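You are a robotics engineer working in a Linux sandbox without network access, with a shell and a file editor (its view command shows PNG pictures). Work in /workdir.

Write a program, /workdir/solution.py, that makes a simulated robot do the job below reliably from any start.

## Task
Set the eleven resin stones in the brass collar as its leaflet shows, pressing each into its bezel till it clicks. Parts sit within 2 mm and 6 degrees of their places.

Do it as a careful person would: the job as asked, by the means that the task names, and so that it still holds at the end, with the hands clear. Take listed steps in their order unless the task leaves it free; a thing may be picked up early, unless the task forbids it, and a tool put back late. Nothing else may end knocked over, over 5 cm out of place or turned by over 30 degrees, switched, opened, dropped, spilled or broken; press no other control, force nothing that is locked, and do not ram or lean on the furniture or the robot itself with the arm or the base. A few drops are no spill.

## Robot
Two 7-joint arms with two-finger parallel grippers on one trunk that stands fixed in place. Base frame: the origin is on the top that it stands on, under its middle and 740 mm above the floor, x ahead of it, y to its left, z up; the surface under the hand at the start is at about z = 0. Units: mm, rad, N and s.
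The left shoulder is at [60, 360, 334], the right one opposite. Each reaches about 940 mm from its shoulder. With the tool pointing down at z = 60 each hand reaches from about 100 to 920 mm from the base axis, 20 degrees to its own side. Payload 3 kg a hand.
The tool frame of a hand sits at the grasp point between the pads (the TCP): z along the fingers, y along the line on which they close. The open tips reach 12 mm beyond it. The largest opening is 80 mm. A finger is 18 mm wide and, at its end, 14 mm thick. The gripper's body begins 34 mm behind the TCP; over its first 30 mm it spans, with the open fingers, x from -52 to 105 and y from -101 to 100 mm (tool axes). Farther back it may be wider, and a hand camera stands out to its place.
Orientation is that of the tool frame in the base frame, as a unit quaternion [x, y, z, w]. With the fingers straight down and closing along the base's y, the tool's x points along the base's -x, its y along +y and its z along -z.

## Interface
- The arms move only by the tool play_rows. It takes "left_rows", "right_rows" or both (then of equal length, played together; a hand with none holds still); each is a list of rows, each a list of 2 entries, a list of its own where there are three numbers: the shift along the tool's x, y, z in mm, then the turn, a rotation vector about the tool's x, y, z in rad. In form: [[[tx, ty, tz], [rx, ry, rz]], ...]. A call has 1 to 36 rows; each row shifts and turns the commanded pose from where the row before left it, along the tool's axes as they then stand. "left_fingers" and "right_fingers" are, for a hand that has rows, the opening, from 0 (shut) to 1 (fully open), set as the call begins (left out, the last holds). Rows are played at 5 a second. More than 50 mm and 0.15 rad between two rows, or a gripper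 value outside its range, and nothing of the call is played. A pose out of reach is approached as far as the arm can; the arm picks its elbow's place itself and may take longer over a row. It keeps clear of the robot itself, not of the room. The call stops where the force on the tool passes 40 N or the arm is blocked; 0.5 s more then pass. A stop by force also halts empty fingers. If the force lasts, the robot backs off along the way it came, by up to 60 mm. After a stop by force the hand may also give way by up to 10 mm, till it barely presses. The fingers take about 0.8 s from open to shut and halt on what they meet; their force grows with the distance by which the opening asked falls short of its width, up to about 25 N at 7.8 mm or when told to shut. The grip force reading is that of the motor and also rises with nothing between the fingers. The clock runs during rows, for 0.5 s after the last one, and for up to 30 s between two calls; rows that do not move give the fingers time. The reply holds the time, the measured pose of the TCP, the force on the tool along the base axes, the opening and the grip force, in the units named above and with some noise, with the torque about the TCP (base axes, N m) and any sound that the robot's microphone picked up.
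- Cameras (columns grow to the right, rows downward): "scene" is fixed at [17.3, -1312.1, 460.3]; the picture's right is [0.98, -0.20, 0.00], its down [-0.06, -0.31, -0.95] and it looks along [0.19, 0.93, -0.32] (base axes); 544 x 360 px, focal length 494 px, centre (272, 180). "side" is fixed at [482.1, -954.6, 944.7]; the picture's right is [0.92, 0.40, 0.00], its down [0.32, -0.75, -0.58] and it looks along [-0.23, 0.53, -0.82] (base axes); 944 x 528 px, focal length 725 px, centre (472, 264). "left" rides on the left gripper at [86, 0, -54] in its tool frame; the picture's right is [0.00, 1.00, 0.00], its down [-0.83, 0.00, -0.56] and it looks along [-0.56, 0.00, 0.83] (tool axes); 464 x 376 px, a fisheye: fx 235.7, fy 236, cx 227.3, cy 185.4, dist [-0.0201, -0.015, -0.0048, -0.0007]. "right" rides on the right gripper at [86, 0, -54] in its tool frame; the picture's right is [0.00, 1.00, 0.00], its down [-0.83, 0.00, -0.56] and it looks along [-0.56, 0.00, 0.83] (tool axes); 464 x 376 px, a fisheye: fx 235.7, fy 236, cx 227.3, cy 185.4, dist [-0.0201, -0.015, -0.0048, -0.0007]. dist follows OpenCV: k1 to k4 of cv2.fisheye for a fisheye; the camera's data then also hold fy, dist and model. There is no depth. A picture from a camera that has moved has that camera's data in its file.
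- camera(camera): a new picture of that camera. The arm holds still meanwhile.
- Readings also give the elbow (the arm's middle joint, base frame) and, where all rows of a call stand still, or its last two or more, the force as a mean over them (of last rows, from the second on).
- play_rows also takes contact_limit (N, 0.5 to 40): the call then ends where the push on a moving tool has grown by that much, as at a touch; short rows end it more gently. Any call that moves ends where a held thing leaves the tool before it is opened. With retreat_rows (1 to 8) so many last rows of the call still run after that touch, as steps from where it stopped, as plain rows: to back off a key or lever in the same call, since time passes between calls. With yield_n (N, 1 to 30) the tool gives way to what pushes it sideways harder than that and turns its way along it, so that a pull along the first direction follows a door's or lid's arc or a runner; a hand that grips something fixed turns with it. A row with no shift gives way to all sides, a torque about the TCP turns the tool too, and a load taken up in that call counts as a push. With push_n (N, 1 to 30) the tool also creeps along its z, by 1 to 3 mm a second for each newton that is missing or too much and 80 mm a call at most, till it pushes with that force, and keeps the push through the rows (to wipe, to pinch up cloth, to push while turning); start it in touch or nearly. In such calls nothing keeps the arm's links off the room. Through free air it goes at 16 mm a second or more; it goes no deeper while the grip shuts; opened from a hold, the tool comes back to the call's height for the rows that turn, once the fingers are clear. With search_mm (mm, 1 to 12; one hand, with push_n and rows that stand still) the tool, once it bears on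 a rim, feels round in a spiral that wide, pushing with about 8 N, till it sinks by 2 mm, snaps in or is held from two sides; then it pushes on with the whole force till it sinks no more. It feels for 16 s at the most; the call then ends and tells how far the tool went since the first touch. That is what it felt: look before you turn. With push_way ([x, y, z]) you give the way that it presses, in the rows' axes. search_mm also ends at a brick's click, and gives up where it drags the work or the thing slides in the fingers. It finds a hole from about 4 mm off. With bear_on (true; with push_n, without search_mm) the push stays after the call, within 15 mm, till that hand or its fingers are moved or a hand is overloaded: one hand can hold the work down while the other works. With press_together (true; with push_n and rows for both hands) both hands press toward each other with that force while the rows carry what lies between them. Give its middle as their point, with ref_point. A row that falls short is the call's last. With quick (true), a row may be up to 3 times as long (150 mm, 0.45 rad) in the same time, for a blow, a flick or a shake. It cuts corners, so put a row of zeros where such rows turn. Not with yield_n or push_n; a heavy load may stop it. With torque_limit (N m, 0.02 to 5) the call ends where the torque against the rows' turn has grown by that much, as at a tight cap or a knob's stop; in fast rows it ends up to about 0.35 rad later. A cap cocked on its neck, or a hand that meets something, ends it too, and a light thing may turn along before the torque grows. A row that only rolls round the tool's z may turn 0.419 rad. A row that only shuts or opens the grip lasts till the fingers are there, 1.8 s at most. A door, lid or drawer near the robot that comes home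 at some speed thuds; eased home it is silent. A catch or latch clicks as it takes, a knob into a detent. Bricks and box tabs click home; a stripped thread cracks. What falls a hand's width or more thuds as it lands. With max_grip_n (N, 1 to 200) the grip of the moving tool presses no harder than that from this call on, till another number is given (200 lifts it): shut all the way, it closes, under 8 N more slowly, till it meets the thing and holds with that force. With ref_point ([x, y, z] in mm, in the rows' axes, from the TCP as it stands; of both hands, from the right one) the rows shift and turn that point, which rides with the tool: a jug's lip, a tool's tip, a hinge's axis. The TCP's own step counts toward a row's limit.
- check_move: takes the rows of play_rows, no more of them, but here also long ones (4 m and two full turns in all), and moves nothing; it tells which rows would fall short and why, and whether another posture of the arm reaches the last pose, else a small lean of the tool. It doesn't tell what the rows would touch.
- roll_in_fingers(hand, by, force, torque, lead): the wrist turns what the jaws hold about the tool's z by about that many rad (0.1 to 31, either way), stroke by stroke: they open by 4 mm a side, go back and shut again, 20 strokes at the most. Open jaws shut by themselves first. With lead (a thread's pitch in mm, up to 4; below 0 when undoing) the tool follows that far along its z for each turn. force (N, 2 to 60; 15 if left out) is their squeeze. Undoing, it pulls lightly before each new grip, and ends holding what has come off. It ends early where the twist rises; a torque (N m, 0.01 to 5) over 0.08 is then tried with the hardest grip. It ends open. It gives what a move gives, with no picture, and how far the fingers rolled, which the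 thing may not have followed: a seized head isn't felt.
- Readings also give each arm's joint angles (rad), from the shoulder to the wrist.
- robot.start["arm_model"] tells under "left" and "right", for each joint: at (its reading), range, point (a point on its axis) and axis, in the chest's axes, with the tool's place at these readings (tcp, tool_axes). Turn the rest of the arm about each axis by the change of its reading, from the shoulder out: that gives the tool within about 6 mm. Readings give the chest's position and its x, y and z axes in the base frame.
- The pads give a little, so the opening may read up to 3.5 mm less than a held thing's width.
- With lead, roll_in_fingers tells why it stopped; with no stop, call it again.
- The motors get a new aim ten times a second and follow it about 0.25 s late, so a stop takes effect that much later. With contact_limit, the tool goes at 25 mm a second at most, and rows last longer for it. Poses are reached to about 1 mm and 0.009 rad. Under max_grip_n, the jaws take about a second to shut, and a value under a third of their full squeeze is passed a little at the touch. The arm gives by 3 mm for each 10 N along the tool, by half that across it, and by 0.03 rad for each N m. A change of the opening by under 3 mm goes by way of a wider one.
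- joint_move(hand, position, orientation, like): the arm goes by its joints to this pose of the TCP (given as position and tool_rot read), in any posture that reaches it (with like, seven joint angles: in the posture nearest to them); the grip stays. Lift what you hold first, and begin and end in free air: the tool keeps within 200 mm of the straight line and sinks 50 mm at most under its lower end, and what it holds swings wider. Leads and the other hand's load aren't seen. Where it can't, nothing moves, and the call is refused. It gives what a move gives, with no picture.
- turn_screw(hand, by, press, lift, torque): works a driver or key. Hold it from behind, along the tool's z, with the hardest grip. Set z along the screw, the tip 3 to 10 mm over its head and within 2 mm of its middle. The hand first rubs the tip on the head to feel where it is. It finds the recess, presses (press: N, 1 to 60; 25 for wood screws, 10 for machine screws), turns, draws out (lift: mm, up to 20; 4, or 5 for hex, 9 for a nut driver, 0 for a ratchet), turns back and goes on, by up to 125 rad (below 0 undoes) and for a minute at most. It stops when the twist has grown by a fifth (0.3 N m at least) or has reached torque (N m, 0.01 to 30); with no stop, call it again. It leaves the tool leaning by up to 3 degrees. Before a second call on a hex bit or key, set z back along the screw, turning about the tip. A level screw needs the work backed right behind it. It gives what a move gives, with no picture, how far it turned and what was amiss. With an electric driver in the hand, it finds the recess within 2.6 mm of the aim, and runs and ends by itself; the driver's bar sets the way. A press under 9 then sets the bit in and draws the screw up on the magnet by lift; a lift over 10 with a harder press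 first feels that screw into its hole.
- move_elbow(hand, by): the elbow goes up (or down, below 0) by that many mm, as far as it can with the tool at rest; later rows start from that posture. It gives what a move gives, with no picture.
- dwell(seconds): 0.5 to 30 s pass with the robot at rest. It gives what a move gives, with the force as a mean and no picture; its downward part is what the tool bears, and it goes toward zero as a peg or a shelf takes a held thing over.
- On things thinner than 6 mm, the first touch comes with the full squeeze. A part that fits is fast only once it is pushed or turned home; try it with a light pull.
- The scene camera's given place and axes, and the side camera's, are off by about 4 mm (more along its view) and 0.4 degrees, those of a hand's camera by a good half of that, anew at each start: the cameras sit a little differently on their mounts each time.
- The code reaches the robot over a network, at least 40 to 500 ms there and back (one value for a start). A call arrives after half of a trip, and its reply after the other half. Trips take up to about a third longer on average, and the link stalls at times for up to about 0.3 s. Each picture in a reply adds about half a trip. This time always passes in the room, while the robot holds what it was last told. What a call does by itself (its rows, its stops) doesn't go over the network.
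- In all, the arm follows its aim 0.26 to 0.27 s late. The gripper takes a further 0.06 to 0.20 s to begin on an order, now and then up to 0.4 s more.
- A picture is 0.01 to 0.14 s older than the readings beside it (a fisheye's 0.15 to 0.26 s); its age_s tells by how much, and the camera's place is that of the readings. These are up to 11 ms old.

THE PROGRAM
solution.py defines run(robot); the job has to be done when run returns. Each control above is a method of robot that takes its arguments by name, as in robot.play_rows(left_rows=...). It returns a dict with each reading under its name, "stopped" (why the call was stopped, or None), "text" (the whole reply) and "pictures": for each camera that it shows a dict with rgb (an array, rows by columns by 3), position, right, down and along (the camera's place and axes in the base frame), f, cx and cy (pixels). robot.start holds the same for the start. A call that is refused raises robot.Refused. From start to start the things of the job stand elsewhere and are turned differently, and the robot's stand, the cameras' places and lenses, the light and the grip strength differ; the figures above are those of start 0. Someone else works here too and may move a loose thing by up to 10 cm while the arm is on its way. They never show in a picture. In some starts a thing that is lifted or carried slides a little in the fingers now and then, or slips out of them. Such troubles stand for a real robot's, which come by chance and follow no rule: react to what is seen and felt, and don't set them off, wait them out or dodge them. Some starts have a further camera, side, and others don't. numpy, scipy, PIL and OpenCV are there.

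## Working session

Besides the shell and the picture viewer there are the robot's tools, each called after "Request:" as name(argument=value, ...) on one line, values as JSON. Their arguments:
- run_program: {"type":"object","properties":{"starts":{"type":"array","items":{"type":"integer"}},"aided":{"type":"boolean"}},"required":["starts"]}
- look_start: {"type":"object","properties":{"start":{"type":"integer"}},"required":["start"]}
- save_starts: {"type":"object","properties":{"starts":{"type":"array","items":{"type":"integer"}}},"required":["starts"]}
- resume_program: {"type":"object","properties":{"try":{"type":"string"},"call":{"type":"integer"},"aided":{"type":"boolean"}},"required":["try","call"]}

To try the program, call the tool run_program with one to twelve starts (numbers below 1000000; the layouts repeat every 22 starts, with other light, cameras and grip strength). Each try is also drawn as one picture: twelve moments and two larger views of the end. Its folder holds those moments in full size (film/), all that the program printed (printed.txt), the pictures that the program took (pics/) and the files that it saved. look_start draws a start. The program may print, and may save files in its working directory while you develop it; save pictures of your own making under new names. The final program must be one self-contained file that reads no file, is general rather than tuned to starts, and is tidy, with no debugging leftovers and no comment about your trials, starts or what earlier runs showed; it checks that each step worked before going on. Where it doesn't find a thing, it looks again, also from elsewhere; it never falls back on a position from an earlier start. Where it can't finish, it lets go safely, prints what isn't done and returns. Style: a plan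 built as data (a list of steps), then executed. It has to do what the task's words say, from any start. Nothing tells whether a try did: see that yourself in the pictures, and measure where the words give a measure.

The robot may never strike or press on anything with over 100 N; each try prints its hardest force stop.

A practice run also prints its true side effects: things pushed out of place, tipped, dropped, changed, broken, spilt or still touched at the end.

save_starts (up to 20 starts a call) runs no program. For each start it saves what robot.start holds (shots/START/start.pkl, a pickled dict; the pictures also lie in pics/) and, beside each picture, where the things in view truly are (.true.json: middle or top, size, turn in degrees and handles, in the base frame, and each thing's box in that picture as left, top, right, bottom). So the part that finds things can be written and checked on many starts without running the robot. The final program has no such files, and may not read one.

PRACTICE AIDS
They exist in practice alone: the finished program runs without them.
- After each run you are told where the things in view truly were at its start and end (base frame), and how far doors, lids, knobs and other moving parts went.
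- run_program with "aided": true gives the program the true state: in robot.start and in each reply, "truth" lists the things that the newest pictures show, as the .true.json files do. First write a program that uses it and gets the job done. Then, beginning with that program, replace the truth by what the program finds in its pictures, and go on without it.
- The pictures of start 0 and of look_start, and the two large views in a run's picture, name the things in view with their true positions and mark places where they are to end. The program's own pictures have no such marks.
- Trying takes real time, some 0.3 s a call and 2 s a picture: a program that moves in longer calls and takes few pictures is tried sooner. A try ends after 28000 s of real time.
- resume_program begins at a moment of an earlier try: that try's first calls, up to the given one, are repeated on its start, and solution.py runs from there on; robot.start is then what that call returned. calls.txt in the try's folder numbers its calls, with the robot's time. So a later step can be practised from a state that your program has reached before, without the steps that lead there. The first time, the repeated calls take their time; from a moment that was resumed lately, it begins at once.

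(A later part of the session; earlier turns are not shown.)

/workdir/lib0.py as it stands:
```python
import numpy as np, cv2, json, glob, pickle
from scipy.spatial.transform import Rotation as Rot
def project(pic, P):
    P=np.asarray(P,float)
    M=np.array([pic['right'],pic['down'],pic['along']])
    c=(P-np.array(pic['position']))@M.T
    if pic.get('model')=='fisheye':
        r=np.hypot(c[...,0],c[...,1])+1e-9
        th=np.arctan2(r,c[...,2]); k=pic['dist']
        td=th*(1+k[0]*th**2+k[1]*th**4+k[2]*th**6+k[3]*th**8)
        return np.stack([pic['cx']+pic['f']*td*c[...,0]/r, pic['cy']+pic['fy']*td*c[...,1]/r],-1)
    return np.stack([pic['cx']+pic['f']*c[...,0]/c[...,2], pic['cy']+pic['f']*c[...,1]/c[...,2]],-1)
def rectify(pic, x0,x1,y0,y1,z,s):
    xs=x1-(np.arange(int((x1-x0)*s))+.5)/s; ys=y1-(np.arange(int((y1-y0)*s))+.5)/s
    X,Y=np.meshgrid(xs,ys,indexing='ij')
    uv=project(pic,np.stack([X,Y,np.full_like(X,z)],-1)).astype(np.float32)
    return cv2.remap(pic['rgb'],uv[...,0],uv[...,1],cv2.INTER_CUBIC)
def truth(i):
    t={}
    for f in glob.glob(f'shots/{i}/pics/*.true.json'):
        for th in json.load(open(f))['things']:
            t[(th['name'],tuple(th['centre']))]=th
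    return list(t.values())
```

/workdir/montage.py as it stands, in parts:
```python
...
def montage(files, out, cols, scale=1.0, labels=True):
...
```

```bash
cd /workdir && cat ba.py && cat ba2.py && cat st.py && cat montage.py
```

```text
from lib0 import *
from scipy.optimize import least_squares
from scipy.ndimage import map_coordinates
def outline(shape,a,b,n=32):
    # a along x, b along y (half sizes)
    if shape=='oval':
        t=(np.arange(n)+.5)*2*np.pi/n
        P=np.c_[a*np.cos(t),b*np.sin(t)]; N=np.c_[b*np.cos(t),a*np.sin(t)]
        return P,N/np.linalg.norm(N,axis=1,keepdims=True)
    k={'square':4,'hex':6}[shape]; P=[];N=[]
    for i in range(k):
        nn=np.array([np.cos(i*2*np.pi/k),np.sin(i*2*np.pi/k)]); tt=np.array([-nn[1],nn[0]])
        for s in np.linspace(-.7,.7,n//k): P.append(a*nn+s*a*np.tan(np.pi/k)*tt); N.append(nn)
    return np.array(P),np.array(N)
SH=[('oval',15,11),('square',9,9),('oval',11.5,8),('oval',8,8),('oval',10.5,10.5),('hex',10.4,10.4)]
def model(g):
    P=[];N=[];I=[]
    for k,(s,a,b) in enumerate(SH):
        for sg in ((1,) if k==0 else (1,-1)):
            p,n=outline(s,a,b)
            c=np.array([g[2*k],sg*g[2*k+1]]) if k else np.zeros(2)
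            P.append(p+n*g[12+k]+c);N.append(n);I+= [k]*len(p)
    return np.vstack(P),np.vstack(N),np.array(I)
def fix(pic,c):
    M=np.array([pic['right'],pic['down'],pic['along']]).T
    u,_,vt=np.linalg.svd(M); M=u@vt
    M2=M@Rot.from_rotvec(c[3:6]).as_matrix()
    q=dict(pic); q['position']=np.array(pic['position'])+M@c[:3]; q['right'],q['down'],q['along']=M2.T
    if len(c)>6: q['f']=pic['f']*(1+c[6]); q['fy']=pic['fy']*(1+c[6]); q['cx']=pic['cx']+c[7]; q['cy']=pic['cy']+c[8]
    return q
def world(P,pose):
    c,s=np.cos(pose[2]),np.sin(pose[2])
    return np.c_[pose[0]+c*P[:,0]-s*P[:,1],pose[1]+s*P[:,0]+c*P[:,1],np.full(len(P),pose[3])]
def measure(pic,P,N,pose,w):
    uv=project(pic,world(P,pose)); T=np.c_[-N[:,1],N[:,0]]
    t=project(pic,world(P+T*.1,pose))-uv; n=np.c_[t[:,1],-t[:,0]]; n/=np.linalg.norm(n,axis=1,keepdims=True)
    s=np.arange(-w-2,w+2.01,.25)
    Q=uv[:,None]+s[None,:,None]*n[:,None]
    rgb=pic['rgb'].astype(np.float32)
    g=cv2.GaussianBlur((rgb[...,2]+3)/(rgb[...,0]+3),(0,0),.7)
    pr=map_coordinates(g,[Q[...,1],Q[...,0]],order=1)
    base=np.maximum(pr[:,:3].mean(1),pr[:,-3:].mean(1))
    pk=pr.max(1)
    wt=np.clip(pr-(base+.35*(pk-base))[:,None],0,None)
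    d=(wt*s).sum(1)/(wt.sum(1)+1e-9)
    ok=(base<.62)&(pk-base>.12)&(uv[:,0]>6)&(uv[:,0]<457)&(uv[:,1]>6)&(uv[:,1]<330)
    return uv+d[:,None]*n,n,ok
if __name__=='__main__':
    import sys
    log,pics=pickle.load(open('runs/006_start1/log.pkl','rb'))
    pics=[p for p in pics if p['tag'] in('c',)][:10]
    for intr in (0,1):
        g=np.array([0,0,10,35.7,31,63.7,61.5,79.5,-30.5,20.7,-10,62.3]+[.9]*6,float)
        x=np.r_[np.zeros(9),302,-392,0,26,g]
        for it,w in enumerate((5,4,3,3,3)):
            P,N,I=model(x[13:])
            obs=[measure(fix(p,x[:9]),P,N,x[9:13],w) for p in pics]
            def res(x,parts=False):
                P,N,I=model(x[13:]); W=world(P,x[9:13])
                r=[((project(fix(p,x[:9]),W)-uv)*n).sum(1)[ok] for p,(uv,n,ok) in zip(pics,obs)]
                if parts: return r
                return np.r_[np.concatenate(r),x[13:15],x[6:9]*([10,.01,.01] if intr else [1e5,1e3,1e3])]
            x=least_squares(res,x,loss='soft_l1',f_scale=.3).x
        print('cam',x[:3].round(2),np.degrees(x[3:6]).round(3),x[6:9].round(4),'pose',x[9:13].round(3)); print('geo',x[13:].round(2))
        print([(len(r),round(r.std(),2)) for r in res(x,True)])
        P,N,I=model(x[13:])
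        for p,(uv,n,ok) in zip(pics,obs):
            f=lambda d:((project(fix(p,x[:9]),world(P,x[9:13]+d))-uv)*n).sum(1)[ok]
            d=least_squares(f,np.zeros(4),loss='soft_l1',f_scale=.3).x
            print('  ',d[[0,1,3]].round(2),np.degrees(d[2]).round(2),f(d).std().round(2))
from ba import *
import sys
log,pics=pickle.load(open('runs/006_start1/log.pkl','rb'))
pics=[pics[i] for i in (1,2,3,4,5,6,7,8,9,10,11,16,17,18,19)]
for intr,zfix in ((0,None),(1,None),(0,25.7),(1,25.7)):
    g=np.array([0,0,10.1,36.5,31.7,65.2,62,81.3,-32,21.2,-10.7,64.4]+[1.05]*6,float)
    x=np.r_[1.33,3.04,-5.85,.001,.006,.003,0,0,0,302.4,-389.8,0,28.4,g]
    for it,w in enumerate((3,3,3)):
        P,N,I=model(x[13:])
        obs=[measure(fix(p,x[:9]),P,N,x[9:13],w) for p in pics]
        def res(x,parts=False):
            P,N,I=model(x[13:]); W=world(P,x[9:13])
            r=[((project(fix(p,x[:9]),W)-uv)*n).sum(1)[ok] for p,(uv,n,ok) in zip(pics,obs)]
            if parts: return r
            return np.r_[np.concatenate(r),x[13:15],x[6:9]*([10,.01,.01] if intr else [1e5,1e3,1e3]),[1e3*(x[12]-zfix)] if zfix else []]
        sol=least_squares(res,x,loss='soft_l1',f_scale=.3); x=sol.x
    np.set_printoptions(suppress=True,linewidth=200)
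    print('cost',sol.cost.round(1),'cam',x[:3].round(2),np.degrees(x[3:6]).round(3),x[6:9].round(4),'pose',x[9:13].round(3)); print('geo',x[13:].round(2))
    P,N,I=model(x[13:])
    if intr==0:
      for p,(uv,n,ok) in zip(pics,obs):
        f=lambda d:((project(fix(p,x[:9]),world(P,x[9:13]+d))-uv)*n).sum(1)[ok]
        d=least_squares(f,np.zeros(4),loss='soft_l1',f_scale=.3).x
        print('  ',np.round(p['position']),ok.sum(),d[[0,1,3]].round(2),np.degrees(d[2]).round(2),f(d).std().round(2))
from ba import *
np.set_printoptions(suppress=True,linewidth=200)
KINDS={'teal':('oval',15,11),'orange':('square',9,9),'purple':('oval',11.5,8),'red':('oval',8,8),'blue':('oval',10.5,10.5),'green':('hex',10.4,10.4)}
W={'teal':(-1,.5,.5),'blue':(-.5,-.5,1),'green':(-.6,1,-.4),'purple':(.4,-1,.6),'red':(1,-1.2,.2),'orange':(1,-1.4,.4)}
def verts(kind,g):
    sh,a,b=KINDS[kind]; a+=g[0]; b+=g[1] if (sh=='oval' and kind in('teal','purple')) else g[0]; h1,H,k,ch=g[2:6]
    if sh=='oval':
        t=np.arange(32)*2*np.pi/32; O=np.c_[a*np.cos(t),b*np.sin(t)]
        rings=[(1-ch/10,0),(1,ch),(1,h1)]+[(np.cos(u),h1+(H-h1)*np.sin(u)) for u in np.radians([20,40,60,78])]
    else:
        n=4 if sh=='square' else 6; t=(np.arange(n)+.5)*2*np.pi/n; O=a/np.cos(np.pi/n)*np.c_[np.cos(t),np.sin(t)]
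        rings=[(1-ch/10,0),(1,ch),(1,h1),(k,H)]
    return np.vstack([np.c_[O*s,np.full(len(O),z)] for s,z in rings])
def place(V,p): return Rot.from_euler('z',p[2]).apply(V)+[p[0],p[1],p[3] if len(p)>3 else 0]
def contour(uv,n=60):
    h=cv2.convexHull(uv.astype(np.float32),returnPoints=False).ravel(); h2=np.roll(h,-1)
    e=uv[h2]-uv[h]; L=np.linalg.norm(e,axis=1); c=np.r_[0,np.cumsum(L)]
    s=(np.arange(n)+.5)/n*c[-1]; k=np.searchsorted(c,s)-1; f=(s-c[k])/L[k]
    N=np.c_[e[k,1],-e[k,0]]/L[k,None]
    P=uv[h[k]]+e[k]*f[:,None]
    N*=np.sign(((P-uv.mean(0))*N).sum(1))[:,None]
    return h[k],h2[k],f[:,None],P,N
def edges(pic,kind,P,N,w,lin):
    s=np.arange(-w-2.5,w+2.51,.25); Q=P[:,None]+s[None,:,None]*N[:,None]
    rgb=np.stack([map_coordinates(pic['rgb'][...,c].astype(np.float32),[Q[...,1],Q[...,0]],order=1) for c in range(3)],-1)
    L=rgb@np.array(W[kind],float); S=L/(rgb.sum(-1)+15)
    from scipy.ndimage import gaussian_filter1d as gf
    G=-gf(S,3,axis=1,order=1); G[:,:10]=0; G[:,-10:]=0
    i=G.argmax(1); r=np.arange(len(P))
    F=L if lin else S
    win=F[r[:,None],np.clip(i[:,None]+np.arange(-9,10),0,len(s)-1)]
    A=win[:,:3].mean(1); B=win[:,-3:].mean(1)
    al=np.clip((win-B[:,None])/(A-B+1e-9)[:,None],0,1)
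    d=s[i]+(al.sum(1)-9.5)*.25
    ok=G[r,i]>.005
    return P+d[:,None]*N,ok
if __name__=='__main__':
    log,pics=pickle.load(open('runs/006_start1/log.pkl','rb'))
    for name,mount,z0 in (('zfix',np.r_[1.52,1.92,-4.18,np.radians([-.043,.304,-.02])],0),):
      T=[t for t in truth(1) if t['name'].endswith('stone')]
      for lin in (0,1):
        for t in T:
            kind=t['name'].split()[1]; c=np.array(t['centre'])
            ps=[fix(p,mount) for i,p in enumerate(pics) if i!=20 and not (i>=15 and False)]
            use=[]
            for p in ps:
                u,v=project(p,c); dist=np.linalg.norm(p['position']-c)
                if dist<215 and 40<u<424 and 25<v<225 and np.hypot(u-227,v-185)<200: use.append(p)
            if len(use)<3: continue
            yaw=np.radians(t['yaw']+(90 if kind in('teal','purple','green') else 0))
            x=np.r_[c[0],c[1],yaw,0,0,0,8,12.5,.55,.3]
            for w in (4,3,2,2):
                V=place(verts(kind,x[4:]),x[:4]); obs=[]
                for p in use:
                    i,j,f,P,N=contour(project(p,V)); E,ok=edges(p,kind,P,N,w,lin); obs.append((p,i,j,f,N,E,ok))
                def res(x):
                    V=place(verts(kind,x[4:]),x[:4]); r=[]
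                    for p,i,j,f,N,E,ok in obs:
                        uv=project(p,V); r.append(((uv[i]*(1-f)+uv[j]*f-E)*N).sum(1)[ok])
                    return np.r_[np.concatenate(r),(x[2]-yaw),.1*x[5],.3*(x[6]-8),.3*(x[7]-12.5),3*(x[8]-.55),30*(x[9]-.3)]
                x=least_squares(res,x,loss='cauchy',f_scale=.4).x
            print(lin,kind,len(use),'dxy',(x[:2]-c[:2]).round(2),'dyaw',np.degrees(x[2]-yaw).round(1),'z',x[3].round(2),'geo',x[4:9].round(2),'mad',np.median(np.abs(res(x))).round(2))
import sys, cv2, numpy as np
def montage(files, out, cols, scale=1.0, labels=True):
    ims=[cv2.imread(f) if isinstance(f,str) else f for f in files]
    if scale!=1: ims=[cv2.resize(i,None,fx=scale,fy=scale,interpolation=cv2.INTER_CUBIC if scale>1 else cv2.INTER_AREA) for i in ims]
    h=max(i.shape[0] for i in ims); w=max(i.shape[1] for i in ims)
    rows=(len(ims)+cols-1)//cols
    M=np.zeros((rows*h,cols*w,3),np.uint8)
    for k,i in enumerate(ims):
        r,c=divmod(k,cols); M[r*h:r*h+i.shape[0],c*w:c*w+i.shape[1]]=i
        if labels and isinstance(files[k],str): cv2.putText(M,files[k][-28:],(c*w+3,r*h+12),0,0.4,(0,255,255),1)
    cv2.imwrite(out,M)
if __name__=='__main__':
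    montage(sys.argv[4:],sys.argv[1],int(sys.argv[2]),float(sys.argv[3]))
```

View /workdir/start0/pics/000_side.png

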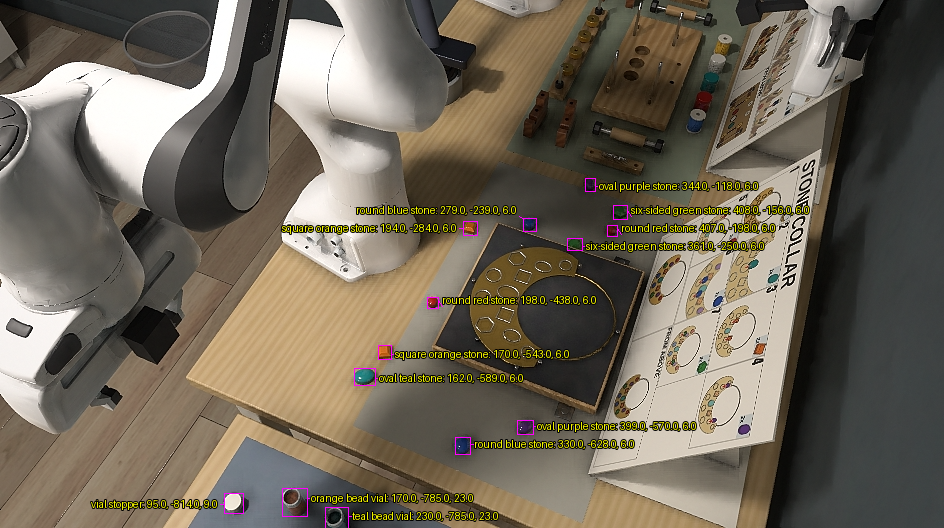

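```bash
cd /workdir && python -c "
from lib0 import *
for i in range(22):
    T=truth(i)
    c=[t for t in T if 'collar' in t['name'] and 'brass' in t['name']]
    S={}
    for t in T:
        if t['name'].endswith('stone'): S[(t['name'].split()[1],tuple(np.round(t['centre'][:2]).astype(int)))]=t['yaw']
    print(i,c[0]['centre'] if c else None,len(S),' '.join(f'{k[0][:2]}({k[1][0]},{k[1][1]},{v:.0f})' for k,v in sorted(S.items())))
"; ls runs runs/006_start1 runs/006_start1/pics | head -80
```

```text
0 None 11 bl(279,-239,-51) bl(330,-628,-83) gr(361,-250,-53) gr(408,-156,-11) or(170,-543,-151) or(194,-284,-83) pu(344,-118,-152) pu(399,-570,-37) re(198,-438,-68) re(407,-198,-82) te(162,-589,-56)
1 [358.0, -390.0, 23.0] 11 bl(185,-557,-56) bl(208,-350,-101) gr(291,-130,-38) gr(367,-236,-71) or(168,-234,-56) or(353,-601,-92) pu(286,-254,-161) pu(292,-552,-63) re(199,-475,-62) re(426,-187,-80) te(398,-603,8)
2 None 11 bl(171,-605,-97) bl(277,-170,-106) gr(160,-179,-59) gr(385,-236,-85) or(138,-252,-91) or(189,-514,-133) pu(259,-125,-137) pu(268,-580,-85) re(321,-535,-58) re(357,-140,-59) te(336,-626,-6)
3 None 11 bl(195,-294,-81) bl(265,-45,-80) gr(284,49,-20) gr(419,-5,-98) or(118,-78,-72) or(170,-250,-120) pu(202,-79,-154) pu(352,-356,-46) re(167,-350,-81) re(365,-41,-117) te(411,-441,-40)
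4 None 11 bl(285,-403,-95) bl(314,0,-88) gr(357,-5,-99) gr(394,75,-23) or(194,-132,-57) or(309,-355,-142) pu(110,-81,-165) pu(400,-340,-28) re(162,-257,-108) re(252,-50,-58) te(414,-412,-43)
5 [358.0, -390.0, 23.0] 11 bl(156,-248,-98) bl(302,-605,-117) gr(368,-246,-26) gr(407,-187,-53) or(218,-504,-154) or(293,-195,-72) pu(161,-197,-129) pu(376,-543,-37) re(192,-596,-106) re(328,-229,-98) te(429,-580,-32)
6 None 11 bl(179,-578,-110) bl(180,-349,-100) gr(290,-163,-51) gr(354,-236,-63) or(147,-230,-84) or(309,-591,-143) pu(248,-216,-170) pu(334,-541,-53) re(205,-519,-114) re(402,-192,-74) te(362,-638,-40)
7 None 11 bl(215,-602,-126) bl(216,-257,-80) gr(371,-210,-92) gr(423,-211,-17) or(135,-258,-39) or(173,-549,-137) pu(200,-201,-148) pu(362,-595,-31) re(242,-205,-126) re(254,-524,-120) te(415,-643,-43)
8 None 11 bl(185,-333,-86) bl(186,-575,-80) gr(180,-193,-52) gr(394,-180,-42) or(148,-276,-76) or(310,-580,-109) pu(278,-538,-12) pu(364,-245,-114) re(214,-462,-93) re(321,-235,-106) te(277,-625,-56)
9 None 11 bl(216,-326,-59) bl(284,-645,-112) gr(369,-223,-85) gr(394,-178,-66) or(177,-541,-145) or(180,-284,-88) pu(168,-203,-114) pu(357,-580,-66) re(228,-137,-112) re(311,-558,-58) te(162,-613,15)
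10 [358.0, -390.0, 23.0] 11 bl(299,-612,-124) bl(344,-224,-128) gr(296,-146,-34) gr(422,-208,-65) or(176,-531,-138) or(225,-207,-73) pu(154,-223,-141) pu(349,-528,-41) re(310,-550,-93) re(360,-185,-91) te(349,-643,-56)
11 [358.0, -390.0, 23.0] 11 bl(136,-546,-81) bl(340,-209,-65) gr(160,-215,-52) gr(413,-192,-71) or(298,-160,-37) or(308,-546,-94) pu(265,-569,-66) pu(288,-218,-125) re(209,-528,-96) re(411,-148,-105) te(336,-634,-40)
12 None 11 bl(305,-657,-100) bl(319,-204,-87) gr(278,-172,-18) gr(363,-240,-76) or(177,-351,-55) or(216,-497,-163) pu(116,-207,-154) pu(348,-559,-60) re(159,-537,-73) re(470,-174,-110) te(178,-612,-9)
13 [358.0, -390.0, 23.0] 11 bl(251,-623,-103) bl(322,-235,-123) gr(172,-227,-19) gr(374,-225,-88) or(177,-517,-124) or(286,-188,-80) pu(293,-115,-149) pu(403,-579,-73) re(148,-433,-95) re(243,-165,-69) te(309,-614,-46)
14 [358.0, -390.0, 23.0] 11 bl(248,-646,-75) bl(275,-201,-99) gr(178,-247,-79) gr(422,-194,-101) or(156,-206,-92) or(283,-575,-114) pu(215,-177,-135) pu(352,-556,-59) re(221,-485,-75) re(429,-132,-96) te(313,-642,-4)
15 None 11 bl(167,-337,-88) bl(270,-624,-117) gr(352,-206,-19) gr(395,-252,-90) or(141,-225,-45) or(301,-570,-142) pu(197,-177,-129) pu(363,-560,-35) re(221,-521,-127) re(257,-187,-71) te(162,-603,-42)
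16 [358.0, -390.0, 23.0] 11 bl(115,-582,-82) bl(312,-171,-72) gr(162,-185,-37) gr(396,-197,-66) or(274,-540,-122) or(283,-253,-75) pu(256,-100,-151) pu(395,-571,-52) re(164,-562,-66) re(373,-133,-54) te(322,-615,-24)
17 None 11 bl(146,-552,-82) bl(218,-279,-116) gr(309,-165,-84) gr(413,-186,-96) or(261,-245,-66) or(281,-605,-99) pu(205,-134,-113) pu(264,-527,-22) re(196,-599,-93) re(265,-165,-57) te(353,-647,5)
18 None 11 bl(344,-425,-61) bl(406,10,-94) gr(284,84,-30) gr(368,-43,-111) or(190,-80,-82) or(195,-320,-152) pu(140,-24,-171) pu(292,-386,-44) re(180,-277,-52) re(246,26,-102) te(388,-443,4)
19 [358.0, -190.0, 23.0] 11 bl(182,-284,-105) bl(201,-140,-62) gr(167,-57,-45) gr(436,0,-81) or(317,-407,-113) or(354,-13,-52) pu(161,44,-162) pu(296,-348,-80) re(107,-257,-68) re(239,-28,-78) te(382,-444,-58)
20 [358.0, -190.0, 23.0] 11 bl(295,-18,-75) bl(328,-415,-120) gr(175,-54,-71) gr(356,-35,-111) or(171,-270,-140) or(199,0,-88) pu(200,63,-142) pu(428,-377,-57) re(224,-338,-112) re(370,26,-110) te(278,-441,-12)
21 [358.0, -390.0, 23.0] 11 bl(335,-640,-117) bl(357,-202,-105) gr(292,-114,-55) gr(439,-200,-101) or(278,-201,-108) or(292,-556,-158) pu(302,-596,-16) pu(340,-248,-168) re(217,-550,-115) re(245,-133,-104) te(416,-574,-56)
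runs:
003_start1
004_start1
005_start1
006_start1
007_start1
008_start1
009_start1

runs/006_start1:
calls.txt
film
film.png
log.pkl
pics
printed.txt
solution.py

runs/006_start1/pics:
000_left.json
000_left.png
000_right.json
000_right.png
000_scene.json
000_scene.png
000_side.json
000_side.png
006_right.json
006_right.png
008_right.json
008_right.png
011_right.json
011_right.png
013_right.json
013_right.png
016_right.json
016_right.png
018_right.json
018_right.png
021_right.json
021_right.png
023_right.json
023_right.png
026_right.json
026_right.png
028_right.json
028_right.png
031_right.json
031_right.png
033_right.json
033_right.png
036_right.json
036_right.png
038_right.json
038_right.png
041_right.json
041_right.png
043_right.json
043_right.png
046_right.json
046_right.png
048_right.json
048_right.png
051_right.json
051_right.png
053_right.json
053_right.png
056_right.json
056_right.png
058_right.json
058_right.png
061_right.json
061_right.png
```

```bash
cd /workdir && python -c "
import pickle,cv2,numpy as np
from montage import montage
log,pics=pickle.load(open('runs/006_start1/log.pkl','rb'))
for i,p in enumerate(pics): print(i,p['tag'],p['tcp'],np.round(p['position']),np.round(p['along'],2))
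montage([p['rgb'][...,::-1].copy() for p in pics[:12]],'v/a.png',4,1.0)
log,pics=pickle.load(open('runs/008_start1/log.pkl','rb'))
for i,p in enumerate(pics): print(i,p['tag'],p['tcp'],p['gap'])
montage([p['rgb'][...,::-1].copy() for p in pics[:12]],'v/b.png',4,1.0)
print({k:v for k,v in pics[0].items() if k not in('rgb','truth')})
"; cat runs/008_start1/solution.py | sed -n '/def run/,$p'
```

```text
0 high [339.4, -390.9, 288.1] [ 300. -391.  382.] [ 0.01  0.01 -1.  ]
1 c [336.7, -389.0, 144.5] [ 283. -389.  231.] [ 0.16  0.   -0.99]
2 c [342.2, -390.7, 84.3] [ 289. -391.  171.] [ 0.16  0.   -0.99]
3 c [354.0, -390.1, 81.7] [ 280. -390.  152.] [ 0.41  0.   -0.91]
4 c [349.4, -371.9, 90.0] [ 311. -419.  172.] [ 0.16  0.19 -0.97]
5 c [357.0, -364.0, 91.4] [ 352. -438.  161.] [ 0.03  0.41 -0.91]
6 c [392.2, -389.2, 91.1] [ 332. -389.  173.] [ 0.24  0.   -0.97]
7 c [350.5, -409.1, 89.9] [ 312. -361.  172.] [ 0.16 -0.19 -0.97]
8 c [356.6, -414.7, 91.7] [ 351. -341.  162.] [ 0.03 -0.4  -0.92]
9 c [383.2, -380.5, 90.0] [ 331. -350.  172.] [ 0.21 -0.12 -0.97]
10 c [330.2, -388.8, 105.5] [ 301. -388.  203.] [-0.1  0.  -1. ]
11 s [380.4, -536.1, 87.1] [ 330. -518.  174.] [ 0.15 -0.05 -0.99]
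12 s [386.7, -598.5, 36.6] [ 341. -598.  128.] [ 0.07  0.01 -1.  ]
13 s [365.4, -598.0, 32.5] [ 292. -598.  103.] [ 0.41  0.   -0.91]
14 s [360.8, -599.5, 25.6] [ 272. -600.   74.] [ 0.63  0.   -0.77]
15 s [341.3, -567.3, 29.9] [ 274. -564.  106.] [ 0.33 -0.03 -0.95]
16 s [233.4, -573.5, 39.0] [ 194. -551.  130.] [ 0.06 -0.02 -1.  ]
17 c [335.6, -511.6, 111.6] [ 276. -508.  194.] [ 0.24 -0.03 -0.97]
18 c [362.4, -313.8, 110.3] [ 302. -311.  192.] [ 0.24 -0.03 -0.97]
19 s [399.5, -235.6, 37.9] [ 347. -233.  125.] [ 0.15 -0.02 -0.99]
20 s [388.9, -221.2, 29.5] [ 304. -217.   85.] [ 0.56 -0.05 -0.83]
21 s [318.0, -130.1, 28.9] [ 268. -143.  117.] [ 0.15  0.   -0.99]
22 high [343.5, -246.0, 202.1] [ 294. -259.  290.] [ 0.15  0.   -0.99]
0 pre [395.6, -599.3, 48.4] 36.1
1 grip [398.3, -600.4, 16.6] 20.2
2 lift [396.8, -600.1, 80.1] 20.2
3 over [298.8, -389.5, 48.9] 20.2
4 touch [298.5, -390.0, 41.1] 20.2
5 pushed [298.7, -389.7, 40.8] 20.1
6 after [296.6, -390.0, 68.7] 27.5
7 pre [349.2, -597.7, 53.9] 32.5
8 grip [350.7, -601.8, 17.4] 17.0
9 lift [348.2, -599.5, 82.1] 17.0
10 over [309.0, -426.4, 48.5] 17.0
11 touch [307.9, -425.3, 41.7] 17.0
12 pushed [307.5, -424.8, 41.3] 16.4
13 after [304.8, -423.7, 65.0] 22.9
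14 pre [291.0, -554.4, 48.2] 29.8
15 grip [289.2, -553.0, 17.9] 13.9
16 lift [288.5, -553.3, 78.4] 13.9
17 over [331.0, -455.9, 49.1] 13.9
18 touch [331.6, -455.1, 44.0] 13.9
19 pushed [328.8, -454.6, 41.7] 14.2
20 after [328.8, -455.7, 65.5] 21.3
{'position': array([ 389.5, -544.7,  135.1]), 'right': array([ 0.9905,  0.1379, -0.0039]), 'down': array([ 0.1367, -0.9774,  0.1611]), 'along': array([ 0.0185, -0.16  , -0.9869]), 'f': 235.7, 'cx': 227.3, 'cy': 185.4, 'fy': 236.0, 'dist': array([-0.0201, -0.015 , -0.0048, -0.0007]), 'model': 'fisheye', 'age_s': 0.249, 'tag': 'pre', 'tcp': [395.6, -599.3, 48.4], 'quat': [0.642, 0.736, 0.141, -0.164], 'gap': 36.1}
def run(robot):
    x=X(robot); x.park()
    x.go([400,-450,200],down(0,0),tag=None)
    x.go([330,-650,150],tag=None,right_fingers=0)
    for p in (0,25):
        x.go([330,-650,30],down(0,p),tag=None)
        x.go([330,-650,5],step=3,contact_limit=3,tag='touch')
        x.hold(3)
        x.go([330,-650,40],tag=None)
    p=25; c,s=np.cos(np.radians(p)),np.sin(np.radians(p))
    for name,xy,yaw,w,goal,gyaw,mode in (('teal',(398,-603),-82,22,(302.1,-389.9),0,'plain'),('orange',(353,-601),-2,18,(312.3,-426.6),0,'search'),('purple',(292,-552),27,16,(334,-455.5),0,'search')):
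        print('=====',name)
        R=down(yaw,p); f=Rot.from_euler('z',yaw,degrees=True).apply([-1,0,0])
        g=np.array([*xy,3+12*c+9*s])+f*2.6
        x.go(x.pos()*[1,1,0]+[0,0,90],tag=None)
        x.go(g+[0,0,70],R,right_fingers=(w+14)/80,tag=None)
        x.go(g+[0,0,30],tag=None); x.pic(tag='pre')
        x.exact(g)
        x.hold(1,right_fingers=0,tag='close'); x.hold(2); x.pic(tag='grip')
        x.go(g+[0,0,60],tag='lift'); x.pic(tag='lift')
        R=down(gyaw,p); f=Rot.from_euler('z',gyaw,degrees=True).apply([-1,0,0])
        g=np.array([*goal,27+3+12*c+9*s])+f*2.6
        x.go(g+[0,0,30],R,tag=None)
        x.exact(g+[0,0,4]); x.pic(tag='over')
        x.go(x.cmd['right'][0]-[0,0,12],step=1,contact_limit=3,tag='touch'); x.hold(3); x.pic(tag='touch')
        way=list(R.inv().apply([0,0,-1]))
        if mode=='plain':
            for i in range(6):
                x.go(x.cmd['right'][0]-[0,0,1],rest=3,tag='push')
        else:
            x.hold(5,push_n=15,push_way=way,search_mm=3,tag='search'); x.sync()
        x.pic(tag='pushed')
        x.hold(4,right_fingers=(w+5)/80,tag='open')
        x.go(x.pos()+[0,0,25],tag='up'); x.pic(tag='after')
    x.save()
```

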